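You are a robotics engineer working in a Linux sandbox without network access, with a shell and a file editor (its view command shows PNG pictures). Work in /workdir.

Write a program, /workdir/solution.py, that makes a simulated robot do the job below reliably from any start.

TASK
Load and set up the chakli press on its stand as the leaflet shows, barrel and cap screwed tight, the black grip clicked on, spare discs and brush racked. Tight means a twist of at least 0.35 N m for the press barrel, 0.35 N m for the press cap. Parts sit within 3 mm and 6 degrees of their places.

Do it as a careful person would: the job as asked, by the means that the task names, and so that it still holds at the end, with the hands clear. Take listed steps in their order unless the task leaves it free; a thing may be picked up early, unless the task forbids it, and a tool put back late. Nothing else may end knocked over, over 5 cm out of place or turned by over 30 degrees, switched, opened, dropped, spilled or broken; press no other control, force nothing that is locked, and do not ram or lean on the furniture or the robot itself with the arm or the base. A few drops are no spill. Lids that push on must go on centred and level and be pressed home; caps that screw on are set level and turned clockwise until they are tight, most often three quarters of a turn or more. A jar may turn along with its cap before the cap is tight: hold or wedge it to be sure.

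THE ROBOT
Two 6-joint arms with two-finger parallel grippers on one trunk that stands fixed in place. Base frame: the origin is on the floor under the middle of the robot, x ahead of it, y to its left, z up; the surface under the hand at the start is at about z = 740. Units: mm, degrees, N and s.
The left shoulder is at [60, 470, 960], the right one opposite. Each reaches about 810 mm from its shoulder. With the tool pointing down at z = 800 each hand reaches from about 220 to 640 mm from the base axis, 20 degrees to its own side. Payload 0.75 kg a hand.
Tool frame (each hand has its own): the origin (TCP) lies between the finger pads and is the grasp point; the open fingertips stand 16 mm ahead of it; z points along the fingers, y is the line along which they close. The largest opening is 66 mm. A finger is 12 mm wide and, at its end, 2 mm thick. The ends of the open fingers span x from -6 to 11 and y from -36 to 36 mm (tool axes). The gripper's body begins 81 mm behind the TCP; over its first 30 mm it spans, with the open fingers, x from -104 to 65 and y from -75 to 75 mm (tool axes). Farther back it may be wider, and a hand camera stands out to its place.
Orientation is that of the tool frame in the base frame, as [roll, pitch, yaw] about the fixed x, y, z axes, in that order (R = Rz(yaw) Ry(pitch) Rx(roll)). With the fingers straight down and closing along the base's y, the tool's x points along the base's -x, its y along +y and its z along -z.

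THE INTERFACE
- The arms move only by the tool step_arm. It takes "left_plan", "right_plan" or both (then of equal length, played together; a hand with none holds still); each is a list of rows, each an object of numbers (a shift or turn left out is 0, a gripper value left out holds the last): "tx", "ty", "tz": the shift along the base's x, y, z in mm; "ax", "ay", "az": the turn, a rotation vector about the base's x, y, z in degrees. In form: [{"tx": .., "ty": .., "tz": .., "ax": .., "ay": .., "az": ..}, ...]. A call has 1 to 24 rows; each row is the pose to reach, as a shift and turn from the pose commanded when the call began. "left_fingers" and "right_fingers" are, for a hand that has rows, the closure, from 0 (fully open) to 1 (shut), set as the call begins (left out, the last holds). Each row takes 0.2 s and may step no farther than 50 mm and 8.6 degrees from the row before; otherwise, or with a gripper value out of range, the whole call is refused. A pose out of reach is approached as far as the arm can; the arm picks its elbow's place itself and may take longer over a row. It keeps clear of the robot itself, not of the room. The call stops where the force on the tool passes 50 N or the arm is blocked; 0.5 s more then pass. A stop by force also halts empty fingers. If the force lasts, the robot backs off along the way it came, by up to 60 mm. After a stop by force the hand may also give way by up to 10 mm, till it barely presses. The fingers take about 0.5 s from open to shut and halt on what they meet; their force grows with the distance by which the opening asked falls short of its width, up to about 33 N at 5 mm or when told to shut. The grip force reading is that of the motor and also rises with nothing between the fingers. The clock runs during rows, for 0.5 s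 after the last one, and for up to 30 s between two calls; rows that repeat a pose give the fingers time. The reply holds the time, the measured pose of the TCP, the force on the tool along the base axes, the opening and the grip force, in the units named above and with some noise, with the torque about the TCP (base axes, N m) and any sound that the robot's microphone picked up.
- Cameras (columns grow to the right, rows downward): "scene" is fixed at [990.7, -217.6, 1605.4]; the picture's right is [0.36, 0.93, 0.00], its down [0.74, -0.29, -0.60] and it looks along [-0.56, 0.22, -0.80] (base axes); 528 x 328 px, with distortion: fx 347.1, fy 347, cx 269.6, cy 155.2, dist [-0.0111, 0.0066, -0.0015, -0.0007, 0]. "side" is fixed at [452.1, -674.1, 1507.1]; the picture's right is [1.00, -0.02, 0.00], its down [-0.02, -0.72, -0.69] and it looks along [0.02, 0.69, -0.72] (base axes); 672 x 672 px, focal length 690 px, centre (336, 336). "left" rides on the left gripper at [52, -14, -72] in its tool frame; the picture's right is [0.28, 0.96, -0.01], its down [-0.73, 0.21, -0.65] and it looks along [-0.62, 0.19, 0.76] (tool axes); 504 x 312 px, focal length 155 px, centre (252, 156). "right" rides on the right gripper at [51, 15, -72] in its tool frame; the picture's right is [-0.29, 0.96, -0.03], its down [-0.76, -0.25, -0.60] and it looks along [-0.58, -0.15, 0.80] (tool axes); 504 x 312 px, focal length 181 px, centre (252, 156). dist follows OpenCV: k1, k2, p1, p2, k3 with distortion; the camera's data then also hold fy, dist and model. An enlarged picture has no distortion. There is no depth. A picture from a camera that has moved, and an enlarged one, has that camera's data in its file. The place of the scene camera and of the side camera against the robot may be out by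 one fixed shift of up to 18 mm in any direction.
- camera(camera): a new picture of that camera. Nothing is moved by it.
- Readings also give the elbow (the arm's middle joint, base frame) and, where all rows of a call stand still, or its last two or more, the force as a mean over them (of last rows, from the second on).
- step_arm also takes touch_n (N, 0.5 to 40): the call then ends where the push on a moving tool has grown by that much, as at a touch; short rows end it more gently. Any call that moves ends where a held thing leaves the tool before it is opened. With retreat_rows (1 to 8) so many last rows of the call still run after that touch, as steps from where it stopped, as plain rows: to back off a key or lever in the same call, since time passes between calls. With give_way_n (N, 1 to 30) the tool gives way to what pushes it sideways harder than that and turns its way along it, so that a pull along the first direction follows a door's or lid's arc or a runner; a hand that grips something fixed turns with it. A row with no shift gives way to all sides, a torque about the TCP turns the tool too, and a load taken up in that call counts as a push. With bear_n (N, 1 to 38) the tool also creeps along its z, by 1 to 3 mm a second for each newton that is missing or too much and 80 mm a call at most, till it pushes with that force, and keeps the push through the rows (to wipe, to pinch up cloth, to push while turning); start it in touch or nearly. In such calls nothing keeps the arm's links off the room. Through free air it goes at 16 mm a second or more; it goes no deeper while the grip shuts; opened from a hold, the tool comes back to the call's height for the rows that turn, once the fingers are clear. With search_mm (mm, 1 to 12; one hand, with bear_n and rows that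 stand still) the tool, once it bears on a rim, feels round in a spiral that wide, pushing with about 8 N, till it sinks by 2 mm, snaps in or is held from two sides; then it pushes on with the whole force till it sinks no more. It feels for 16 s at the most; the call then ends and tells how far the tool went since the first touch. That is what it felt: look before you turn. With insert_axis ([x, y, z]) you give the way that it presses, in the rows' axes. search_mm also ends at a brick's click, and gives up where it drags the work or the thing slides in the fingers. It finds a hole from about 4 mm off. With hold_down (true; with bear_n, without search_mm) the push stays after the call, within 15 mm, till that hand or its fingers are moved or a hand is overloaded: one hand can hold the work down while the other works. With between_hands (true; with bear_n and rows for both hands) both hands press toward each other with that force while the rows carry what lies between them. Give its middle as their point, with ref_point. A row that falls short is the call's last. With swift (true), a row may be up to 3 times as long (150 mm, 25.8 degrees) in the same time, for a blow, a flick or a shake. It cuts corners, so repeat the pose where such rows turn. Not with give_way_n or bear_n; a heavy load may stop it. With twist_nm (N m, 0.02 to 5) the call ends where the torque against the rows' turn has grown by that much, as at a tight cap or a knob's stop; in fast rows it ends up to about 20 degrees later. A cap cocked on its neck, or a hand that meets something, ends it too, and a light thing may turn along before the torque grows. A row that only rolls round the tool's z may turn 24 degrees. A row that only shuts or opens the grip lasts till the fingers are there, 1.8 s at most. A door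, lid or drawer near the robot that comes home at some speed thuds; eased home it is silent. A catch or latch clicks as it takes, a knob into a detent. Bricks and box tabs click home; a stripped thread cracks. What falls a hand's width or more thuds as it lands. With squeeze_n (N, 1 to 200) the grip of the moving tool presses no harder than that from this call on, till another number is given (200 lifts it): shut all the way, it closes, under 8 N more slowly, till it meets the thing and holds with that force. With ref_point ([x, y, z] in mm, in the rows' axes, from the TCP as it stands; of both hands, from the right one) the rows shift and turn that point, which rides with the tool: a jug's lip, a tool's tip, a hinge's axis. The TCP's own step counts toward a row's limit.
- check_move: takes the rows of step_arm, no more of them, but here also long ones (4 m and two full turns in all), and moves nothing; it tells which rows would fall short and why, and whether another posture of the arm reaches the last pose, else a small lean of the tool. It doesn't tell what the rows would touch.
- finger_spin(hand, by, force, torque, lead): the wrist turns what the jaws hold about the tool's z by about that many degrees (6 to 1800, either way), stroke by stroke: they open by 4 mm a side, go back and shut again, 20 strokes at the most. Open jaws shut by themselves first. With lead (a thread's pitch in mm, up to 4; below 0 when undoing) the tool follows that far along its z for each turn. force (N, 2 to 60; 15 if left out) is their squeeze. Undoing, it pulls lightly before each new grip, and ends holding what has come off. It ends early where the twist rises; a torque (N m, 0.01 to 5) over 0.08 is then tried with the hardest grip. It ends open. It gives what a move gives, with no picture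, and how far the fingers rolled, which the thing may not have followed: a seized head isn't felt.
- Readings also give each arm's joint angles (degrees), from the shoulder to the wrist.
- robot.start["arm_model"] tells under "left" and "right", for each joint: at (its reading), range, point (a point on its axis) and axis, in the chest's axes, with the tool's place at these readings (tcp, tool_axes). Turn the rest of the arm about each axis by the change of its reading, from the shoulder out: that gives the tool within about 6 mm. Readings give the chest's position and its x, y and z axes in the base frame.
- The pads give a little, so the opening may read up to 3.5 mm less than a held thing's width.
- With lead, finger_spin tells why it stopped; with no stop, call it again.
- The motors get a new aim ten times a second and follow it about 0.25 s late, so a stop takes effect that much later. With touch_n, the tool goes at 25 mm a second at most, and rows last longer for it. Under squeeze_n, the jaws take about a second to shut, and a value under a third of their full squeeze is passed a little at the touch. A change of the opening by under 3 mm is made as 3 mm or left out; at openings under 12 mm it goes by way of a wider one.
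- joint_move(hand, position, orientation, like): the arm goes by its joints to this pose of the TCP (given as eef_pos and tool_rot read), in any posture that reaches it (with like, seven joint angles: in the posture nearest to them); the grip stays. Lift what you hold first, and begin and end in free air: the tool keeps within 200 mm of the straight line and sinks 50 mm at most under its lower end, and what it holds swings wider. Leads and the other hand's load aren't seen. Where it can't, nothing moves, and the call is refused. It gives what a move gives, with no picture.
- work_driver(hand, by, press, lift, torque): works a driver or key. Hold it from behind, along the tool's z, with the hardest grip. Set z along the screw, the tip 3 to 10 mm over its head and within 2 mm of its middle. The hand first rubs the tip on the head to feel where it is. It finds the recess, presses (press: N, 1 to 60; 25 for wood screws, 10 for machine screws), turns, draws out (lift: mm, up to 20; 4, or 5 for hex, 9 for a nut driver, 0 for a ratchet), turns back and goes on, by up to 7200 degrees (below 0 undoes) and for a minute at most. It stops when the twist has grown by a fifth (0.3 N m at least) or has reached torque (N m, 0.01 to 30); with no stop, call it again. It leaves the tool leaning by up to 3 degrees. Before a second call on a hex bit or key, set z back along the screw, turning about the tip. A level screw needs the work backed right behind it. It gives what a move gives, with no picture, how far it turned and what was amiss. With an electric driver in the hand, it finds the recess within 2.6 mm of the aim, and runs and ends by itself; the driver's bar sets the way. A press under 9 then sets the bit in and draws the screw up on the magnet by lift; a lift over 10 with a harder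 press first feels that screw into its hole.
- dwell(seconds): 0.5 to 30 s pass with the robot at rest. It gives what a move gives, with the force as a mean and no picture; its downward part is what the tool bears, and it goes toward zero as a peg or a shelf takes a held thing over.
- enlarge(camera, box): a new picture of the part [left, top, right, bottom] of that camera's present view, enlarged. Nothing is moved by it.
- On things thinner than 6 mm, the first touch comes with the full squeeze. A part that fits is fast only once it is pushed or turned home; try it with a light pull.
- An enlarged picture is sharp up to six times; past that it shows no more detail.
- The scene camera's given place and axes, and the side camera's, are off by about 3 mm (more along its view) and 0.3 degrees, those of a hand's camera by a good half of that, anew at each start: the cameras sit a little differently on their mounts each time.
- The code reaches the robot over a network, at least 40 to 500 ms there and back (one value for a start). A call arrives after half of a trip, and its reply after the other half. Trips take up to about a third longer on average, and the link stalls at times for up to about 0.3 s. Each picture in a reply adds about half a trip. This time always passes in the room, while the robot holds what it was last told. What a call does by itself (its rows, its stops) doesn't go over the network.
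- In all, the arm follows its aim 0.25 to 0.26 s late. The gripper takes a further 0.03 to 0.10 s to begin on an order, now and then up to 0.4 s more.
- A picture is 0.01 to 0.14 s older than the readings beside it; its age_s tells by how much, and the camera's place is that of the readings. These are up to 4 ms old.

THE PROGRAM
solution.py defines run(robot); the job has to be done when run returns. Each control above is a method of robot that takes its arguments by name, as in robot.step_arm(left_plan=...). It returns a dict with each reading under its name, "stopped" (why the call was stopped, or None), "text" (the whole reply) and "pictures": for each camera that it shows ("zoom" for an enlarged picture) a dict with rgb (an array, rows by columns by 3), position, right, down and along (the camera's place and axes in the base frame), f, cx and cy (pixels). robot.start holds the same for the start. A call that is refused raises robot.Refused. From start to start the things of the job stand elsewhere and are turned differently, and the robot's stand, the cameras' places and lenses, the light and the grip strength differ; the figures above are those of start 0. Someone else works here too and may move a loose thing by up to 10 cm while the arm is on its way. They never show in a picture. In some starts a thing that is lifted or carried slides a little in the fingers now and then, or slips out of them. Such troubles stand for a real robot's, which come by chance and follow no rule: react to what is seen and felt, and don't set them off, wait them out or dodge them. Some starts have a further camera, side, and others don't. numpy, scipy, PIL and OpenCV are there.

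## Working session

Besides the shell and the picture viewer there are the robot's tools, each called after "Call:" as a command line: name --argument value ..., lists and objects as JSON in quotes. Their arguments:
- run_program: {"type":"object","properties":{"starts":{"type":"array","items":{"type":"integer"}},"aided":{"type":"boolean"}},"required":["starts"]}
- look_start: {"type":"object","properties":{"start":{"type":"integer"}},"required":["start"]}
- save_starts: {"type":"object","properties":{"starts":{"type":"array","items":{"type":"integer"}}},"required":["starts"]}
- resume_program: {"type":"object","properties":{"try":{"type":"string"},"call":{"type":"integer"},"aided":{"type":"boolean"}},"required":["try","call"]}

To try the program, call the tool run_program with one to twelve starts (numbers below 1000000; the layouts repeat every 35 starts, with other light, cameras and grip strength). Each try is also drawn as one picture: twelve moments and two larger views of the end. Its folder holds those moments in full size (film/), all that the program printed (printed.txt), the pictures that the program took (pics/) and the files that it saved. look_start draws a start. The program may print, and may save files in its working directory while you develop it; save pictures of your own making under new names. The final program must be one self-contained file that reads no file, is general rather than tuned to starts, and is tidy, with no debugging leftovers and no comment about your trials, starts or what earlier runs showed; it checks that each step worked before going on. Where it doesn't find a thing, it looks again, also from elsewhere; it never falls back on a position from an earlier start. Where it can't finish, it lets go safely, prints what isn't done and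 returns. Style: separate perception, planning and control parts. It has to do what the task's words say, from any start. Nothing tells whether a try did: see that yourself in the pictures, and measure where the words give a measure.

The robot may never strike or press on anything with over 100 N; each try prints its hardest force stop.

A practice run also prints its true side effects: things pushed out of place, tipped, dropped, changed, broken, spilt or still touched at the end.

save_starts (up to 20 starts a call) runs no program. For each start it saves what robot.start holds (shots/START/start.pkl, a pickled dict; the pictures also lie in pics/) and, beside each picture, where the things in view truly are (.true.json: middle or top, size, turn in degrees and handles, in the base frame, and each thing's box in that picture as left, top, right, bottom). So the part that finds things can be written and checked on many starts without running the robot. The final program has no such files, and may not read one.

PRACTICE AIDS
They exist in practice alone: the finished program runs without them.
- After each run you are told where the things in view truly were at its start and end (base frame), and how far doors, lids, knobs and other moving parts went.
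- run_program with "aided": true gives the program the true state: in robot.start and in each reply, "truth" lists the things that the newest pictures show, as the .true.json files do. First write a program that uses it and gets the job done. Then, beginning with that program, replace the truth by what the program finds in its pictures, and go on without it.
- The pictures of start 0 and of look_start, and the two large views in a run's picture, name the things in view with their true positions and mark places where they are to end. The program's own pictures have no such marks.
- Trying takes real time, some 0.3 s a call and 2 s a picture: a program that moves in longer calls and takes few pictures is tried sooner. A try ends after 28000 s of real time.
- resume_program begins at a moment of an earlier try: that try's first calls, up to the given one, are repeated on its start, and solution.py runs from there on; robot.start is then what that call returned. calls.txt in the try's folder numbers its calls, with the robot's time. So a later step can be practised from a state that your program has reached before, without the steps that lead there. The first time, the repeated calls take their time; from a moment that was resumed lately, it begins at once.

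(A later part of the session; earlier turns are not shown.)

```bash
cd /workdir && cat src/i_looking.py src/e_calibration.py
```

```text
# ============================================================================ control: moving and looking

class Scout:
    """Moves the hands through free air and keeps the scene up to date with their cameras."""

    def __init__(self, robot):
        self.arms = [Arm(robot, name) for name in ("left", "right")]
        self.scene = self.planner = self.active = None

    def travel(self, arm, goal, speed=200):
        """Bring a tool to a pose, with the other arm out of the way."""
        if self.active is not arm:
            self.park()
            arm.jump(arm.chain.solve(parking(arm)))     # a stop of either arm resets the commands of both
            self.active = arm
        path = np.linspace(arm.q, arm.chain.solve(goal), 20)
        if self.planner:
            rise, path = self.planner.route(arm, goal)
            if len(rise) > 1:
                arm.follow(rise, speed, rest=0)     # in a call of its own, or the soft joints would cut the corner
        arm.follow(path, speed)
        if not arm.command_known or length((arm.pose - goal)[:3, 3]) > 9:
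            say("resync", arm.command_known, difference(arm.pose, goal))  # DEV
            arm.jump(path[-1])

    def park(self):
        if self.active:
            arm = self.active
            self.travel(arm, parking(arm))
            if arm.load:
                arm.load.pose = arm.pose @ inverse(arm.grasp)
            self.active = None

    def view_from(self, arm, pose, points=None, margin=0):
        self.travel(arm, pose)
        return arm.look(points, margin)

    def get_bearings(self):
        """Calibrate both arms on the stand, then find everything else."""
        for arm in self.arms:
            arm.jump(arm.chain.solve(parking(arm)))
        for _ in range(3):
            calibration = Calibration(self.arms)
            if all(self.calibrate(arm, calibration) for arm in self.arms):
                break
        else:
            raise Stuck("the stand was not found")
        note("cal", calibration.stand, calibration.scale, {a.name: (a.offsets, a.mount) for a in self.arms})  # DEV
        views = self.survey()
        self.scene = Scene(calibration.stand, calibration.scale)
        self.scene.chart(views)
        self.planner = Planner(self.scene, self.arms)
        note("survey", None)  # DEV
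        if not self.recognise(views, anyhow=False):
            self.find_missing()
        self.scene.note_holders()
        note("scene", self.scene.boards, self.scene.edge, [p.pose for p in self.scene.parts])  # DEV

    def calibrate(self, arm, calibration):
        def add_view(point, distance, yaw, lean, margin):
            pose = viewpoint(arm, point, distance, yaw, lean)
            if pose is not None:
                calibration.add_stand(arm, self.view_from(arm, pose, point, margin))

        self.travel(arm, shift([480, arm.side * 400, 930]) @ DOWN)
        views = []
        for gap in (20, WIDEST):
            arm.set_gap(gap)
            views.append(arm.look(arm.pose[:3, 3], gap / 2 + 14))
        calibration.add_fingers(arm, views)
        for y, yaw in ((0, 40), (120, 0), (-120, 70)):
            if calibration.stand is None:
                add_view(np.array([460, y, TABLE_ROUGHLY]), 380, yaw * arm.side, 0, 190)
        if calibration.stand is None:
            return False
        for station in ((400, 0, 40), (260, 0, 0), (240, 80, 0), (240, 155, 0), (230, 0, 30), (240, -80, 0), (240, -155, 0)):
            add_view(calibration.stand[:3, 3], *station, 115)
        return calibration.review(arm)

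    def survey(self, yaw=0):
        """Pictures of the whole table from above."""
        views = []
        for arm in sorted(self.arms, key=lambda arm: arm is not self.active):
            for y, rows in ((140, (280, 400, 520, 640)), (420, (640, 520, 400, 280))):
                for x in rows:
                    spot = np.array([x, y * arm.side, TABLE_ROUGHLY + 20])
                    pose = viewpoint(arm, spot, 360, yaw - heading(spot - arm.chain.shoulder))
                    if pose is not None:
                        views.append(self.view_from(arm, pose, spot, 135))
        return views

    def handier(self, point, bonus=0):
        """The empty hand that is nearer to a point, with a bonus (mm) for the one that is at work."""
        return min((arm for arm in self.arms if not arm.load),
                   key=lambda arm: length(point - arm.chain.shoulder) - bonus * (arm is self.active))

    def inspect(self, *parts):
        """See the stand, and parts on it from two sides or four. Tells whether they all show about where they should."""
        for afresh in (False, True):
            options = [(*self.planner.vantages(arm, parts[0], afresh), arm) for arm in self.arms]
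            _, poses, arm = min(options, key=lambda option: option[0] - 12 * ((option[2] is self.active) != afresh))
            views = []
            for pose in poses:
                self.travel(arm, pose)
                if not views and not self.check_stand(arm):
                    raise Mishap("the stand has moved")
                views.append([arm.look(np.vstack(part.solids()), 8) for part in parts])
            finds = [self.scene.refine(part, own, tips=(5, 10, 22)) for part, own in zip(parts, zip(*views))]
            if finds and all(found.good for found in finds):
                for part, found in zip(parts, finds):
                    part.pose = found.pose
                return True
        return False

    def views_of(self, point, distance, stations, margin):
        """Pictures of a point from several (yaw, lean)."""
        arm = self.handier(point, 120)
        poses = [viewpoint(arm, point, distance, *station) for station in stations]
        return [self.view_from(arm, pose, point, margin) for pose in poses if pose is not None]

    def recognise(self, views, anyhow, **area):
        """Find missing parts in pictures, and in the close ones of doubtful finds. Tells whether none is missing now."""
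        scene = self.scene
        for leeway in range(2 + anyhow):
            offers = scene.offers(views, leeway, **area)
            for _ in range(3):
                doubtful = [part for part, found in scene.adopt(offers) if anyhow or found.evidence < 9]
                close = [view for part in sorted(doubtful, key=lambda part: part.centre[1])
                         for view in self.confirm(part, anyhow)]
                if close:
                    offers += scene.offers(close, 0, **area)
        return not scene.missing()

    def confirm(self, part, anyhow):
        """Take close pictures of a part that was found from afar; if it does not show in them, it is missing again."""
        scene, close = self.scene, self.views_of(part.centre, 220, [(0, 0), (70, 25)], 60)
        if anyhow:
            scene.reconsider(part, close)
        found = scene.refine(part, close, 8) if close else Match(part.pose)
        found.score += part.kind.ragged
        shows = found.evidence > 1.7 and found.shown > 90 * len(close) and scene.plausible(part, found)
        part.pose = part.settled(found.pose) if shows else None
        return close

    def find_missing(self, fell_at=None):
        """Search for the parts whose place is not known: where they fell or their fellows are, then all over."""
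        scene, fell = self.scene, fell_at is not None
        hints = [fell_at] if fell else [part.centre for part in scene.known() if part.kind is scene.missing()[0].kind]
        if hints:
            x, y, _ = np.median(hints, axis=0)
            views = [view for step in ((-70, 0), (0, 70), (70, 0), (0, -70)) for view in
                     self.views_of(np.array([x + step[0], y + step[1], scene.table + 20]), 330, [(0, 0)], 130)]
            if self.recognise(views, anyhow=fell, area=(x - 160, x + 160, y - 160, y + 160)):
                return
        for yaw, anyhow in ((40, fell), (-40, fell), (80, True)):
            if self.recognise(self.survey(yaw), anyhow):
                return
        raise Stuck("not found: " + ", ".join(part.name for part in scene.missing()))

    def refind(self, part, near=None):
        near = part.centre if near is None else near
        part.pose, part.mounted = None, False
        self.find_missing(near)

    def see_stand(self, view, reach):
        """Bring the stand's pose up to date from a picture. Tells whether it showed there."""
        scene = self.scene
        blockers = [(part.shape, part.pose) for part in scene.neighbours(scene.stand)]
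        pose, fit = fit_in_view(view, scene.stand.shape, scene.stand.pose, [reach, reach, 1.5, 0, 0, reach / 2],
                                reach, blockers)
        show("stand", [Contour(view, scene.stand.shape, inverse(view.pose) @ pose, [(s, inverse(view.pose) @ p, .8) for s, p in blockers])], f"{fit.score:.2f}")  # DEV
        say("  see stand", fit.score, fit.counts, fit.unknowns[[0, 1, 2, 5]])  # DEV
        if fit.score < 0.5 or fit.counts[0] < 50:
            return False
        scene.move_stand(pose)
        return True

    def check_stand(self, arm):
        """See the stand from where a hand is, else from farther off. Tells whether it is about where it was."""
        stand, before, here = self.scene.stand, self.scene.stand.pose, arm.pose
        seen = self.see_stand(arm.look(np.vstack(stand.solids())), 8)
        if not seen:
            self.refind_stand()
        stayed = stand.offset(stand.pose, before)[0] < 10
        if stayed and not seen:
            self.travel(arm, here, 120)
        return stayed

    def refind_stand(self):
        scene = self.scene
        for station in ((0, 0), (70, 10), (-70, 10)):
            for view in self.views_of(scene.stand.pose[:3, 3], 380, [station], 190):
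                if self.see_stand(view, 25):
                    return
                pose, fit = spot_stand(view, scene.stand.shape)
                if fit.score > 0.6:
                    scene.move_stand(shift([*pose[:2, 3], scene.stand.pose[2, 3]]) @ turn(Z * heading(pose[:, 0])))
                    if self.see_stand(view, 25):
                        return
        raise Stuck("the stand was not found")


# ============================================================================ perception: calibration

TABLE_ROUGHLY = 740.0
FREE = np.array([30.0, 30, 30, 6, 6, 6])


def grid(x0, x1, y0, y1, step):
    x, y = np.meshgrid(np.arange(x0, x1 + 1e-6, step), np.arange(y0, y1 + 1e-6, step), indexing="ij")
    return np.stack([x, y, 0 * x], axis=-1)


def fit_in_view(view, shape, pose, sigmas, reach, blockers=(), tries=4):
    """The best fit of a shape to one picture, within `reach` mm of a pose. Returns the pose and the fit."""
    back = inverse(view.pose)
    sight = Sight(view, shape, lambda x: back @ nudged(pose, x), [(s, back @ p, 0.8) for s, p in blockers])
    starts = [np.zeros(3)] + (likely_shifts(view, shape, pose, reach, tries) if reach > 3 else [])
    rounds = [r for r in (9, 5) if r < reach / 2] + [3, 1.5, 1]
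    fits = [fit_edges([sight], sigmas, rounds, np.r_[start, 0, 0, 0] * (np.array(sigmas) > 0)) for start in starts]
    best = max(fits, key=lambda fit: fit.score * min(1, fit.counts[0] / (0.7 * fits[0].counts[0] + 1)))
    return nudged(pose, best.unknowns), best


def spot_stand(view, shape):
    """Look for the stand in a picture whose camera is only roughly known. Returns its pose and the fit."""
    spots = grid(300, 680, -260, 260, 7) + Z * (TABLE_ROUGHLY + STAND_HEIGHT)
    guesses = []
    for scale in (0.95, 1.05):
        sparse = shape.scaled(scale).thinned(220)
        for yaw in range(0, 360, 6):
            scores = vote([view], sparse, turn(Z * yaw), spots, 7, tile=600)
            guesses += [(score, shift(spots[r, c]) @ turn(Z * yaw)) for score, r, c in summits(scores, 3, 1)]
    guesses.sort(key=lambda guess: -guess[0])
    return max((fit_in_view(view, shape, pose, FREE, 20, tries=0) for _, pose in guesses[:14]),
               key=lambda found: found[1].score * min(1, found[1].counts[0] / 300))


def fit_mount(views, mount):
    """From pictures of the fingers: by how much the camera sits otherwise than told, and how sure that is."""
    def place(x):
        return inverse(nudged(mount, x))
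    sights = []
    for view in map(copy.copy, views):
        fingers, view.blockers = view.blockers[0][0], []
        sights.append(Sight(view, fingers, place))
    sigmas = np.repeat([1.7, 0.2], 3)
    starts = [(0, 0), (2, -1), (-2, -1), (0, 1.5), (0, -3)]
    return max((fit_edges(sights, sigmas, [4, 2.5, 1.5, 1], [x, y, 0, 0, 0, 0]) for x, y in starts),
               key=lambda fit: fit.score)


def whitening(covariance, floor):
    return np.linalg.inv(np.linalg.cholesky(covariance + np.diag(floor) ** 2))


class Calibration:
    """Finds both arms' joint offsets and camera mounts, and the stand's pose and scale, from views of the stand."""

    def __init__(self, arms):
        self.arms = arms
        self.told_mounts = [arm.mount for arm in arms]
        self.mount_priors = [(np.zeros(6), np.diag(np.repeat([1 / 1.7, 1 / 0.2], 3)))] * len(arms)
        self.sightings = []     # (arm number, joint readings, the stand in the camera's frame, its whitening)
        self.unknowns = np.zeros(5 + 12 * len(arms))
        self.first_stand = self.stand = None
        self.scale = 1.0

    def add_fingers(self, arm, views):
        number = self.arms.index(arm)
        fit = fit_mount(views, self.told_mounts[number])
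        say("fingers", arm.name, fit.score, fit.unknowns)  # DEV
        if fit.score > 0.6:
            self.mount_priors[number] = fit.unknowns, whitening(fit.covariance, [0.25, 0.2, 0.5, 0.1, 0.1, 0.1])
            arm.mount = nudged(self.told_mounts[number], fit.unknowns)

    def add_stand(self, arm, view):
        """Use a picture of the stand, if it shows well in it."""
        shape = STAND.shape.scaled(self.scale)
        finds = [] if self.stand is None else [fit_in_view(view, shape, self.stand, FREE, 40, tries=5)]
        if not finds or finds[0][1].score < 0.7:
            finds.append(spot_stand(view, shape))
        pose, fit = max(finds, key=lambda found: found[1].score)
        say("stand view", arm.name, fit.score, fit.counts, fit.unknowns)  # DEV
        if fit.score < 0.5 or fit.counts[0] < 200:
            return
        if self.stand is None:
            self.first_stand = shift(pose[:3, 3]) @ turn(Z * heading(pose[:, 0]))
        seen = inverse(view.pose) @ pose
        seen[:3, 3] /= self.scale
        to_camera = np.kron(np.eye(2), view.pose[:3, :3].T)
        weights = whitening(to_camera @ fit.covariance @ to_camera.T * 2, np.repeat([0.25, 0.08], 3))
        self.sightings.append((self.arms.index(arm), view.joints, seen, weights))
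        self.solve()

    def review(self, arm):
        """Leave out the sightings that the others do not bear out. Tells whether this arm still has enough."""
        while self.sightings:
            misses = np.linalg.norm(self.misses(self.unknowns)[-6 * len(self.sightings):].reshape(-1, 6), axis=1)
            if misses.max() < 6:
                break
            del self.sightings[misses.argmax()]
            self.solve()
        return sum(self.arms[number] is arm for number, *_ in self.sightings) >= 5

    def unpack(self, x):
        per_arm = x[5:].reshape(-1, 2, 6)
        mounts = [nudged(told, errors[1]) for told, errors in zip(self.told_mounts, per_arm)]
        return nudged(self.first_stand, np.r_[x[:3], 0, 0, x[3]]), 1 + x[4] / 100, per_arm, mounts

    def misses(self, x):
        stand, scale, per_arm, mounts = self.unpack(x)
        misses = [[x[4] / 5, (stand[2, 3] - STAND_HEIGHT - TABLE_ROUGHLY) / 10]]
        for (offsets, mount_error), (mean, weights) in zip(per_arm, self.mount_priors):
            misses += [offsets / [1.5, 1, 1, 4, 2, 4], weights @ (mount_error - mean)]
        for number, joints, seen, weights in self.sightings:
            expected = inverse(self.arms[number].chain.pose(joints + per_arm[number, 0]) @ mounts[number]) @ stand
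            expected[:3, 3] /= scale
            misses.append(weights @ difference(expected, seen))
        return np.concatenate(misses)

    def solve(self):
        self.unknowns = least_squares(self.misses, self.unknowns, loss="soft_l1", f_scale=2.5, ftol=1e-3).x
        self.stand, self.scale, per_arm, mounts = self.unpack(self.unknowns)
        for arm, errors, mount in zip(self.arms, per_arm, mounts):
            arm.offsets, arm.mount = errors[0], mount
```

```bash
cd /workdir && cat src/f_scene.py
```

```text
# ============================================================================ perception: the things on the table

class Part:
    """One thing of the job, at the scale of this press."""

    def __init__(self, kind, scale):
        self.kind, self.name, self.scale = kind, kind.name, scale
        self.shape = kind.shape.scaled(scale)
        corners = self.shape.corners
        self.middle = (corners.min(axis=0) + corners.max(axis=0)) / 2
        self.pose = None
        self.mounted = False    # whether it rides on the stand
        turns = [turn(Z * a) for a in np.arange(0, 360, kind.period or 10)]
        flips = [np.eye(4), turn(X * 180, self.middle)][:1 + kind.reversible]
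        self.symmetries = np.array([a @ b for b in flips for a in turns])

    @property
    def centre(self):
        return carry(self.pose, self.middle)

    def resting(self, tilt=0, height=0):
        """Its pose when it lies with this tilt, its middle over the origin."""
        pose = turn(Y * tilt) @ shift(-self.middle)
        return shift(Z * (height - carry(pose, self.shape.corners)[:, 2].min())) @ pose

    def ways_to_lie(self, tilt, height=0, step=12):
        """Its poses when it lies with this tilt, turned every way in steps of so many degrees."""
        period = (180 if self.kind.reversible else 360) if tilt else self.kind.period
        return [turn(Z * yaw) @ self.resting(tilt, height) for yaw in np.arange(0, period or 1, step)]

    def ways_to_fall(self):
        """Its poses in every attitude, its middle at the origin."""
        return [turn(Z * yaw) @ turn(Y * tilt) @ turn(Z * spin) @ shift(-self.middle)
                for tilt in range(0, 91 if self.kind.reversible else 181, 15)
                for yaw in np.linspace(0, 360, int(28 * np.sin(np.radians(tilt))) + 1, endpoint=False)
                for spin in range(0, self.kind.period or 1, 15)]

    def settled(self, pose, tolerance=3):
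        """A pose that is nearly one of rest, made exactly so."""
        for tilt, _ in self.kind.rests:
            for wanted in (tilt, 180 - tilt)[:1 + self.kind.reversible]:
                excess = angle_between(pose[:3, 2], Z) - wanted
                if abs(excess) < tolerance:
                    return turn(unit(np.cross(pose[:3, 2], Z)) * excess, carry(pose, self.middle)) @ pose
        return pose

    def offset(self, pose, other):
        """How far apart two poses of this part are, in mm and in degrees, its symmetries aside."""
        tilt = angle_between(pose[:3, 2], other[:3, 2])
        angle = min(tilt, 180 - tilt) if self.kind.reversible else tilt
        if self.kind.period:
            angle = min(length(difference(alike, other)[3:]) for alike in pose @ self.symmetries)
        return length(carry(pose - other, self.middle)), angle

    def solids(self):
        return [carry(self.pose, hull.corners) for hull, _ in self.shape.solids]

    def screens(self, pose):
        """The shape and pose of the holder that may hide its foot, if it stands as it does in one."""
        (radius, height), (tilt, raised) = self.kind.holder, self.kind.rests[0]
        if height <= raised or abs(angle_between(pose[:3, 2], Z) - tilt) > 20:
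            return []
        foot = [*carry(pose, self.middle)[:2], carry(pose, self.shape.corners)[:, 2].min()]
        return [(Shape(50).prism(polygon(radius, -5, 8), height + 5), shift(foot))]

    def overlaps(self, pose, other):
        def reaches_into(a, a_pose, b, b_pose):
            core = np.vstack([a.middle] + [0.6 * hull.corners + 0.4 * hull.corners.mean(axis=0) for hull, _ in a.shape.solids])
            return b.shape.distance(carry(inverse(b_pose) @ a_pose, core)).min() < (8 if a.kind is b.kind else 0)
        return reaches_into(self, pose, other, other.pose) or reaches_into(other, other.pose, self, pose)


@dataclass(eq=False)
class Match:
    """Where pictures put a part: `score` is the share of its edges that they bear out, `shown` their length."""
    pose: np.ndarray
    score: float = 0.0
    shown: float = 0.0

    @property
    def good(self):
        return self.score > 0.42 and self.shown > 40

    @property
    def evidence(self):
        return (self.score - 0.4) * np.sqrt(self.shown)

    @property
    def sure(self):
        return self.score > 0.6 and self.evidence > 7


def match(part, pose, views, sigmas, reaches, blockers=(), play=(0, 0, 0), axes=np.eye(3)):
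    """Fit a part to pictures whose cameras may each be out by `play` mm along their own axes.

    `sigmas` tell how far it may be shifted along, and turned about, the axes; `blockers` may hide it.
    """
    middle = carry(pose, part.middle)

    def placed(x):
        return shift(axes @ x[:3]) @ turn(axes @ x[3:6], middle) @ pose

    def sight(number, view):
        back = inverse(view.pose)
        return Sight(view, part.shape, lambda x: shift(x[6 + 3 * number:][:3]) @ back @ placed(x),
                     [(shape, back @ place, 0.3) for shape, place in blockers])

    sights = [sight(*numbered) for numbered in enumerate(views)]
    fit = fit_edges(sights, np.r_[sigmas, np.tile(play, len(views))], reaches)
    return Match(placed(fit.unknowns), fit.score, fit.counts.sum() * part.shape.spacing)


def match_held(part, view, tool, squash, wobble):
    """Fit a part that is held, perhaps squashed, and may have slid or swung between the pads."""
    flatten = tool @ np.diag([1, squash, 1, 1]) @ inverse(tool)
    view.blockers = [blocker for blocker in view.blockers if blocker[0] is not part.shape]

    def fit_from(pose):
        return match(part, pose, [view], [2, 0.5, 2, wobble, 4, wobble], [4, 2.5, 1.5, 1, 0.7], axes=tool[:3, :3])

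    found = fit_from(flatten @ part.pose)
    if found.score < 0.62:
        swung = [turn(tool[:3, 1] * angle, carry(tool, Z * 8)) @ flatten @ part.pose for angle in range(-36, 37, 12)]
        slid = [shift(s) @ pose for pose in swung for s in likely_shifts(view, part.shape, pose, 10, 1, tool[:3, ::2])]
        found = max([found] + [fit_from(pose) for pose in slid],
                    key=lambda other: (other.score - (0.25 if other is found else 0.3)) * other.shown)
    show("held", [Contour(view, part.shape, inverse(view.pose) @ found.pose)], f"{found.score:.2f}")  # DEV
    found.pose = inverse(flatten) @ found.pose
    found.pose = frame(found.pose[:3, 3], found.pose[:3, 1], found.pose[:3, 2])
    return found


def best_views(part, pose, views, count=3):
    """The views that show most of a part."""
    sparse = part.shape.thinned(60)
    shares = []
    for view in views:
        seen_as = inverse(view.pose) @ pose
        contour = Contour(view, sparse, seen_as) if view.contains(view.project(carry(seen_as, part.middle)), -30) else ()
        shares.append(len(contour) and len(contour) / contour.total)
    return [views[i] for i in np.argsort(shares)[::-1][:count] if shares[i] > 0.5]


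def landings(part, spots, step):
    """Each attitude of a part, with a grid of spots on the ground raised so that it just touches the ground there."""
    ground, (rows, columns) = np.pad(spots[..., 2], 20, mode="edge"), spots.shape[:2]
    for pose in part.ways_to_fall():
        points = carry(pose, part.shape.thinned(100).creases[:, :3])
        cells = (0.85 * points[:, :2] / step).round().astype(int) + 20
        heights = [ground[i:i + rows, j:j + columns] - z for (i, j), z in zip(cells, points[:, 2])]
        yield pose, np.dstack([spots[..., :2], np.max(heights, axis=0)])


def search(part, options, views, step, count):
    """The likeliest places of a part. The options are poses, each with the grid of spots where it may lie so."""
    sparse = part.shape.thinned(100)
    guesses = [(score, shift(spots[row, column]) @ pose) for pose, spots in options
               for score, row, column in summits(vote(views, sparse, pose, spots, step, 160), 3, count)]
    tried, matches = [], []
    for _, pose in sorted(guesses, key=lambda guess: -guess[0]):
        if len(tried) < count and all(length(carry(pose - p, part.middle)) > 2.5 * step
                                      or part.offset(pose, p)[1] > 25 for p in tried):
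            tried.append(pose)
            if chosen := best_views(part, pose, views):
                found = match(part, pose, chosen, [5, 5, 4, 6, 6, 12], [7, 4, 2.5, 1.5], part.screens(pose), (1, 1, 0))
                found.score -= max(0.0, echo(part, found.pose, chosen) - 0.25)
                matches.append(found)
    return matches


def echo(part, pose, views):
    """How well a part also fits when slid on by its own size: so it does where only a long edge was matched."""
    size, sparse = np.ptp(part.shape.corners, axis=0).max(), part.shape.thinned(100)
    ways = [sign * way for way in (pose[:3, 2], unit(np.cross(pose[:3, 2] + 1e-3 * X, Z))) for sign in (1, -1)]
    supports = [np.concatenate([Contour(view, sparse, inverse(view.pose) @ shift(way * size) @ pose).support(0.9)
                                for view in views]) for way in ways]
    return max(support.sum() / (len(support) + 10) for support in supports)


def find_board(views, stand, side, top):
    """The board to one side of the stand: the corners of its top."""
    shape = Shape(5).prism(rectangle(-152, 152, -120, 120, -BOARD_HEIGHT), BOARD_HEIGHT)
    spots = grid(340, 580, -100, 100, 8) + [0, stand[1, 3] + side * 280, top]
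    guesses = [(score, shift(spots[row, column]) @ turn(Z * yaw)) for yaw in range(-24, 25, 3)
               for score, row, column in summits(vote(views, shape.thinned(150), turn(Z * yaw), spots, 14, 900), 2, 1)]
    boards = []
    for _, pose in sorted(guesses, key=lambda guess: -guess[0])[:4]:
        def placed(x):
            return nudged(pose, [*x[:3], 0, 0, x[3]]) @ np.diag([1 + x[4], 1 + x[5], 1, 1])
        sights = [Sight(view, shape, lambda x, back=inverse(view.pose): back @ placed(x)) for view in views]
        fit = fit_edges(sights, [20, 20, 2, 5, 0.04, 0.04], [20, 12, 6, 3, 2])
        oddness = np.maximum(np.abs(fit.unknowns[4:]) - 0.07, 0).sum()
        boards.append((fit.score - 4 * oddness, carry(placed(fit.unknowns), shape.corners[4:])))
    return max(boards, key=lambda board: board[0])[1]


def find_table_edge(views, height, things):
    """The table's near edge, as a pose whose x axis points onto the table. `things` are points known to be on it."""
    shape = Shape(8).line(-Y * 400, Y * 400)
    shape.solids.append((Hull(rectangle(1, 2, -400, 400, -2), rectangle(1, 2, -400, 400, -1)), None))
    edges = []
    for yaw in np.arange(-14, 14.1, 0.5):
        pose = turn(Z * yaw)
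        nearest = carry(inverse(pose), things)[:, 0].min()
        spots = grid(nearest - 120, nearest + 10, 0, 0, 3) + Z * height
        edges += [(score, shift(spots[row, 0]) @ pose)
                  for score, row, _ in summits(vote(views, shape, pose, spots, 4, 900), 2, 1)]
    score, pose = max(edges, key=lambda edge: edge[0])
    say("table edge", score, pose[0, 3], heading(pose[:, 0]))  # DEV
    return pose if score > 0.55 else shift([things[:, 0].min(), 0, height])


class Scene:
    """What is known of the table and of everything on it."""

    def __init__(self, stand_pose, scale):
        self.scale = scale
        self.stand = Part(STAND, scale)
        self.stand.pose = stand_pose
        self.table = stand_pose[2, 3] - STAND_HEIGHT * scale
        self.parts = [Part(kind, scale) for kind in
                      [DISC] * len(SLOTS) + [RING, STAR, BARREL, DOUGH, PLUNGER, WING, CAP, GRIP, BRUSH]]
        self.boards, self.holders, self.edge = [], [], None

    def part(self, kind):
        return next(part for part in self.parts if part.kind is kind)

    def known(self, *but):
        return [part for part in [self.stand, *self.parts] if part.pose is not None and part not in but]

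    def missing(self):
        return [part for part in self.parts if part.pose is None]

    def move_stand(self, pose):
        change = pose @ inverse(self.stand.pose)
        for part in self.known():
            if part.mounted or part is self.stand:
                part.pose = change @ part.pose

    def chart(self, views):
        """Find the boards and the table's edge."""
        self.boards = [find_board(views, self.stand.pose, side, self.table + BOARD_HEIGHT) for side in (1, -1)]
        self.edge = find_table_edge(views, self.table, np.vstack(self.boards + self.stand.solids()))

    def note_holders(self):
        """Mark the room that the rack, blocks and holder take under and beside the parts that came on them."""
        for part in self.known(self.stand):
            radius, height = part.kind.holder
            if radius:
                self.holders.append(polygon(radius, self.table + BOARD_HEIGHT + height, 12, centre=part.centre))

    def ground(self, spots):
        """The spots, set on the table, on a board or on the stand."""
        spots = spots * [1, 1, 0] + Z * self.table
        for corners, height in zip([self.stand.solids()[0], *self.boards], [STAND_HEIGHT * self.scale] + 2 * [BOARD_HEIGHT]):
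            inside = Hull(corners + Z * 50, corners - Z * 50).distance(spots.reshape(-1, 3)) < 0
            spots[inside.reshape(spots.shape[:-1]), 2] = self.table + height
        return spots

    def sunk(self, part, pose):
        """How far a part at a pose reaches below the ground there."""
        corners = carry(pose, part.shape.corners)
        return (self.ground(0.8 * corners + 0.2 * carry(pose, part.middle)) - corners)[:, 2].max()

    def plausible(self, part, found):
        """Whether a part could be where it was found: over the table, not sunk into it, and clear of the others.

        A sure find may reach into the place of another part, which it will have pushed aside.
        """
        centre = carry(found.pose, part.middle)
        return (carry(inverse(self.edge), centre)[0] > 0 and self.sunk(part, found.pose) < 6 + 10 * (part.kind is not DISC)
                and all(length(other.centre - centre) > 12 for other in self.known(part))
                and not any(part.overlaps(found.pose, other) for other in self.known(part)
                            if other.kind is part.kind or not found.sure))

    def offers(self, views, leeway, area=(220, 720, -600, 620), step=5):
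        """Finds for the missing parts. By `leeway`, these lie as usual (0), at rest (1) or anyhow (2)."""
        spots, offers = self.ground(grid(*area, step)), []
        for part in {part.name: part for part in self.missing()}.values():
            count = 9 * sum(other.kind is part.kind for other in self.parts) + 4 * leeway ** 2
            options = landings(part, spots, step) if leeway == 2 else [
                (pose, spots) for rest in part.kind.rests[:1 + leeway] for pose in part.ways_to_lie(*rest)]
            offers += [(found, part.kind) for found in search(part, options, views, step, count)
                       if found.score > (0.45 if leeway else 0.55)]
        return offers

    def adopt(self, offers):
        """Place missing parts by the best offers that are plausible, using those up. Returns the parts and finds."""
        adopted = []
        for found, kind in sorted(offers, key=lambda offer: -offer[0].evidence):
            part = next((part for part in self.missing() if part.kind is kind), None)
            if part and self.plausible(part, found):
                part.pose = part.settled(found.pose)
                say("found", part.name, part.centre, part.pose[:3, 2], found.score, found.evidence)  # DEV
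                offers.remove((found, kind))
                adopted.append((part, found))
        return adopted

    def reconsider(self, part, views):
        """Give a part the attitude, about where it was found, that close pictures bear out best."""
        x, y, _ = part.centre
        spots = self.ground(grid(x - 54, x + 54, y - 54, y + 54, 3))
        finds = [found for found in search(part, landings(part, spots, 3), views, 3, 12) if self.plausible(part, found)]
        part.pose = max([Match(part.pose), *finds], key=lambda found: found.evidence).pose

    def neighbours(self, part, *but):
        return [other for other in self.known(part, *but) if length(other.centre - part.centre) < 170]

    def refine(self, part, views, reach=0, sigmas=(3, 3, 2.5, 3, 3, 6), tips=()):
        """Fit a part to close pictures, near where it is thought to be, or else tipped from there by some angles."""
        def best_of(poses):
            return max((match(part, pose, views, sigmas, [4, 2.5, 1.5, 1], others + part.screens(pose), play)
                        for pose in poses), key=lambda found: found.evidence)

        others = [(other.shape, other.pose) for other in self.neighbours(part)]
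        play = (0.5, 0.5, 1) if len(views) > 1 else (0, 0, 1)
        shifts = [np.zeros(3)]
        if reach:
            ray = unit(part.centre - views[-1].pose[:3, 3])
            across = likely_shifts(views[-1], part.shape, part.pose, reach, 2)
            shifts += [5 * ray, -5 * ray, *across] if sigmas[2] else [s - ray * s[2] / ray[2] for s in across]
        found = best_of(shift(s) @ part.pose for s in shifts)
        if tips and found.score < 0.6:
            tipped = best_of(part.pose @ turn(axis * angle) for angle in tips for axis in polygon(1, 0, 8))
            found = tipped if tipped.score > max(0.5, found.score + 0.05) else found
        show(part.name, [Contour(views[-1], part.shape, inverse(views[-1].pose) @ found.pose)], f"{found.score:.2f}")  # DEV
        say("  see", part.name, found.score, int(found.shown), carry(found.pose - part.pose, part.middle), difference(found.pose, part.pose)[3:])  # DEV
        return found
```

```bash
cd /workdir && ./lg 040_start128 | grep -n -E "brace|pinch|press|lifted|MISHAP|SITS" | tail -120 | cut -c1-170
```

```text
199:374 SITS star disc [-0.32 -29.3 -1.0] [0.5 -0.7 -0.6] 0.1
217:410 SITS barrel [-0. -29.92 4.4] [-0.0 -0.0 2.4] 0.2
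218:410 SITS barrel [-0. -29.92 4.4] [-0.0 -0.0 2.4] 0.2
273:497 SITS barrel [0.29 -30.3 0.8] [-0.4 0.3 -1.2] 0.21
290:536 SITS dough [1.92 -31.0 1.0] [-1.5 1.0 0.2] 0.54
291:536 SITS dough [1.92 -31.0 1.0] [-1.5 1.0 0.2] 0.54
352:627 SITS plunger [0.03 -30.6 60.2] [-0.5 1.5 0.6] 0.6
369:664 SITS wing grip [-0.14 -29.5 71.3] [0.8 -0.1 -0.3] 1.21
370:664 SITS wing grip [-0.14 -29.5 71.3] [0.8 -0.1 -0.3] 1.21
371:664 SITS plunger [0.03 -30.6 60.2] [0.3 1.2 0.6] 0.6
374:669 SITS plunger [0.96 -30.7 60.3] [-0.6 1.1 0.7] 0.55
397:708 SITS cap [-0.25 -30.3 81.0] [0.5 0.4 3.2] 0.5
398:708 SITS cap [-0.25 -30.3 81.0] [0.5 0.4 3.2] 0.5
433:775 SITS cap [-0.25 -30.4 77.2] [0.5 0.6 -0.6] 0.49
434:775 SITS wing grip [-0.38 -30.3 70.9] [0.7 0.5 -0.6] 0.69
453:807 SITS black grip [1.2 -30.65 132.0] [-0.6 -0.5 -2.3] 0.49
454:807 SITS black grip [1.2 -30.65 132.0] [-0.6 -0.5 -2.3] 0.49
455:807 brace 8.41 left [40. 52. 74. 99. 61. 54.] [-0.2 -0.9 -0.1] [-49. 38. 53. 0. 88. -151.]
456:814 pinch [0.65 -0.3 -0.1]
457:815 pinched 8.9 [1.42 -0.6 0.4]
459:821 press 4 -1.3 [-0.74 -1.7 1.7]
460:822 press 7 1.4 [-0.25 -1.2 1.7]
461:823 press 10 6.9 [-0.11 -1.0 1.6]
462:824 press 13 11.2 [0. -1.05 1.5]
463:825 press 16 14.8 [-0.03 -1.1 1.4]
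464:826 press 19 18.3 [-0.06 -1.2 1.3]
465:827 press 22 20.0 [-0.17 -0.9 -0.3]
466:828 press 25 20.3 [0. -1.14 -4.6]
467:829 press 28 22.2 [-0.39 -1.3 -6.5]
468:830 press 31 34.4 [-0.22 -1.3 -6.7]
469:831 press 34 39.3 [-0.13 -1.4 -6.7]
470:834 lifted [0.35 -1.5 4.2 -0.3 -0.0 0.0]
473:844 SITS black grip [0.56 -30.8 133.1] [-0.0 -0.1 -1.1] 0.36
474:844 MISHAP the black grip did not click on
475:844 brace 8.44 left [40. 52. 74. 99. 61. 54.] [-0.2 -0.9 -0.1] [-49. 38. 53. 0. 89. -151.]
476:851 pinch [-0.03 -0.2 -0.6]
477:852 pinched 8.9 [0.48 0.4 0.2]
479:858 press 4 -1.7 [-0.21 -1.5 0.6]
480:859 press 7 11.0 [0.34 -1.0 0.5]
481:860 press 10 7.1 [0.18 -1.3 0.6]
482:861 press 13 13.1 [0.21 -1.3 0.3]
483:862 press 16 14.4 [0.36 -1.3 0.3]
484:863 press 19 14.1 [0.25 -1.3 -0.5]
485:864 press 22 18.2 [0.16 -1.2 -3.3]
486:865 press 25 19.1 [0.09 -1.3 -7.0]
487:866 press 28 25.8 [0.2 -1.43 -7.2]
488:867 press 31 35.1 [0.12 -1.4 -7.4]
489:868 press 34 36.9 [0.06 -1.5 -7.4]
490:869 press 37 41.8 [0.2 -1.44 -7.8]
491:872 lifted [0.83 -0.8 6.4 -0.2 -0.1 0.0]
494:882 SITS black grip [0.57 -30.6 133.4] [0. -0.3 -0.8] 0.37
495:882 MISHAP the black grip did not click on
496:882 brace 8.46 left [40. 52. 74. 99. 61. 54.] [-0.2 -0.9 -0.1] [-49. 38. 53. 0. 89. -151.]
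497:889 pinch [-0.08 -0.1 -0.2]
498:890 pinched 8.9 [0.88 -0.8 0.1]
500:896 press 4 2.9 [-0.09 -0.3 0.0]
501:897 press 7 6.0 [-0.28 -0.5 -0.0]
502:898 press 10 11.3 [-0.28 -0.5 -0.2]
503:899 press 13 14.2 [-0.25 -0.6 -0.3]
504:900 press 16 14.1 [-0.22 -0.6 -0.3]
505:901 press 19 16.3 [-0.13 -0.9 -0.5]
506:902 press 22 20.2 [-0.34 -0.9 -1.7]
507:903 press 25 20.8 [-0.26 -0.9 -4.8]
508:904 press 28 28.0 [-0.44 -0.8 -8.1]
509:905 press 31 28.9 [-0.69 -1.0 -8.3]
510:906 press 34 37.8 [-0.58 -1. -8.5]
511:909 lifted [0.23 -1.4 5.6 -0.3 0.0 -0.1]
514:919 SITS black grip [0.63 -30.1 133.6] [0.0 -0.8 -0.6] 0.46
515:919 MISHAP the black grip did not click on
516:919 brace 8.44 left [40. 52. 74. 99. 61. 54.] [-0.2 -0.9 -0.1] [-49. 38. 53. 0. 89. -151.]
517:926 pinch [0.36 0.2 0.3]
518:927 pinched 8.9 [1.25 -0.5 0.7]
520:933 press 4 3.7 [-0.32 -0.4 -0.2]
521:934 press 7 7.4 [-0.43 -0.4 -0.3]
522:935 press 10 7.1 [-0.31 -0.4 -0.3]
523:936 press 13 13.3 [-0.36 -0.5 -0.4]
524:937 press 16 14.8 [-0.33 -0.4 -0.4]
525:938 press 19 18.6 [-0.35 -0.5 -0.6]
526:939 press 22 15.8 [-1.11 -0.7 -3.2]
527:940 press 25 17.2 [-1.12 -0.8 -7.9]
528:941 press 28 24.3 [-1.14 -0.7 -8.2]
529:942 press 31 30.3 [-1.13 -0.7 -8.2]
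530:943 press 34 40.6 [-0.93 -0.8 -8.4]
531:946 lifted [0.34 -1.3 5.6 -0.3 0.0 -0.0]
534:956 SITS black grip [0.39 -30.3 133.8] [0.2 -0.6 -0.4] 0.52
535:956 MISHAP the black grip did not click on
536:956 brace 8.44 left [40. 52. 74. 99. 61. 54.] [-0.2 -0.9 -0.1] [-49. 38. 53. 0. 89. -151.]
537:963 pinch [-0.02 -0.6 -0.2]
538:964 pinched 9.2 [-0.14 -1.1 0.1]
540:970 press 4 3.7 [-0.32 -0.8 0.6]
541:971 press 7 4.1 [-0.12 -0.7 0.7]
542:972 press 10 7.4 [-0.13 -0.7 0.7]
543:973 press 13 10.6 [-0.11 -0.8 0.6]
544:974 press 16 14.0 [-0.25 -0.9 0.4]
545:975 press 19 15.6 [-0.23 -0.9 0.3]
546:976 press 22 19.0 [-0.18 -0.8 -0.8]
547:977 press 25 19.6 [-0.43 -1.2 -5.2]
548:978 press 28 21.8 [-0.79 -1.1 -8.7]
549:979 press 31 33.7 [-0.71 -1.1 -8.8]
550:980 press 34 40.3 [-0.5 -1.22 -8.8]
551:983 lifted [-0.49 -1.0 5.5 -0.1 0.2 -0.1]
554:993 SITS black grip [0.64 -30.0 131.9] [0.0 -0.9 -2.4] 0.55
555:993 MISHAP the black grip did not click on
556:993 brace 8.41 left [40. 52. 74. 99. 61. 54.] [-0.2 -0.9 -0.1] [-49. 38. 53. 0. 88. -151.]
557:1000 pinch [-0.28 -0.9 -0.1]
558:1001 pinched 8.9 [-0.27 -0.8 -0.1]
560:1007 press 4 3.4 [-0.72 0.0 0.4]
561:1008 press 7 8.4 [-0.62 0.1 0.4]
562:1009 press 10 7.9 [-0.58 0.1 0.3]
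563:1010 press 13 11.2 [-0.51 0.0 0.2]
564:1011 press 16 14.1 [-0.59 -0. 0.2]
565:1012 press 19 15.2 [-0.45 -0.1 0.1]
566:1013 press 22 20.6 [-0.28 -0.3 -0.1]
567:1014 press 25 21.9 [-0.8 -0.64 -4.0]
568:1015 press 28 27.0 [-0.89 -0.6 -6.7]
569:1016 press 31 30.9 [-1.05 -0.7 -6.9]
570:1017 press 34 39.2 [-0.82 -0.7 -7.0]
571:1020 lifted [0.29 -1.1 6.9 -0.4 -0.0 -0.0]
574:1030 SITS black grip [0.93 -29.7 133.2] [-0.1 -1.3 -1.0] 0.4
575:1030 MISHAP the black grip did not click on
```

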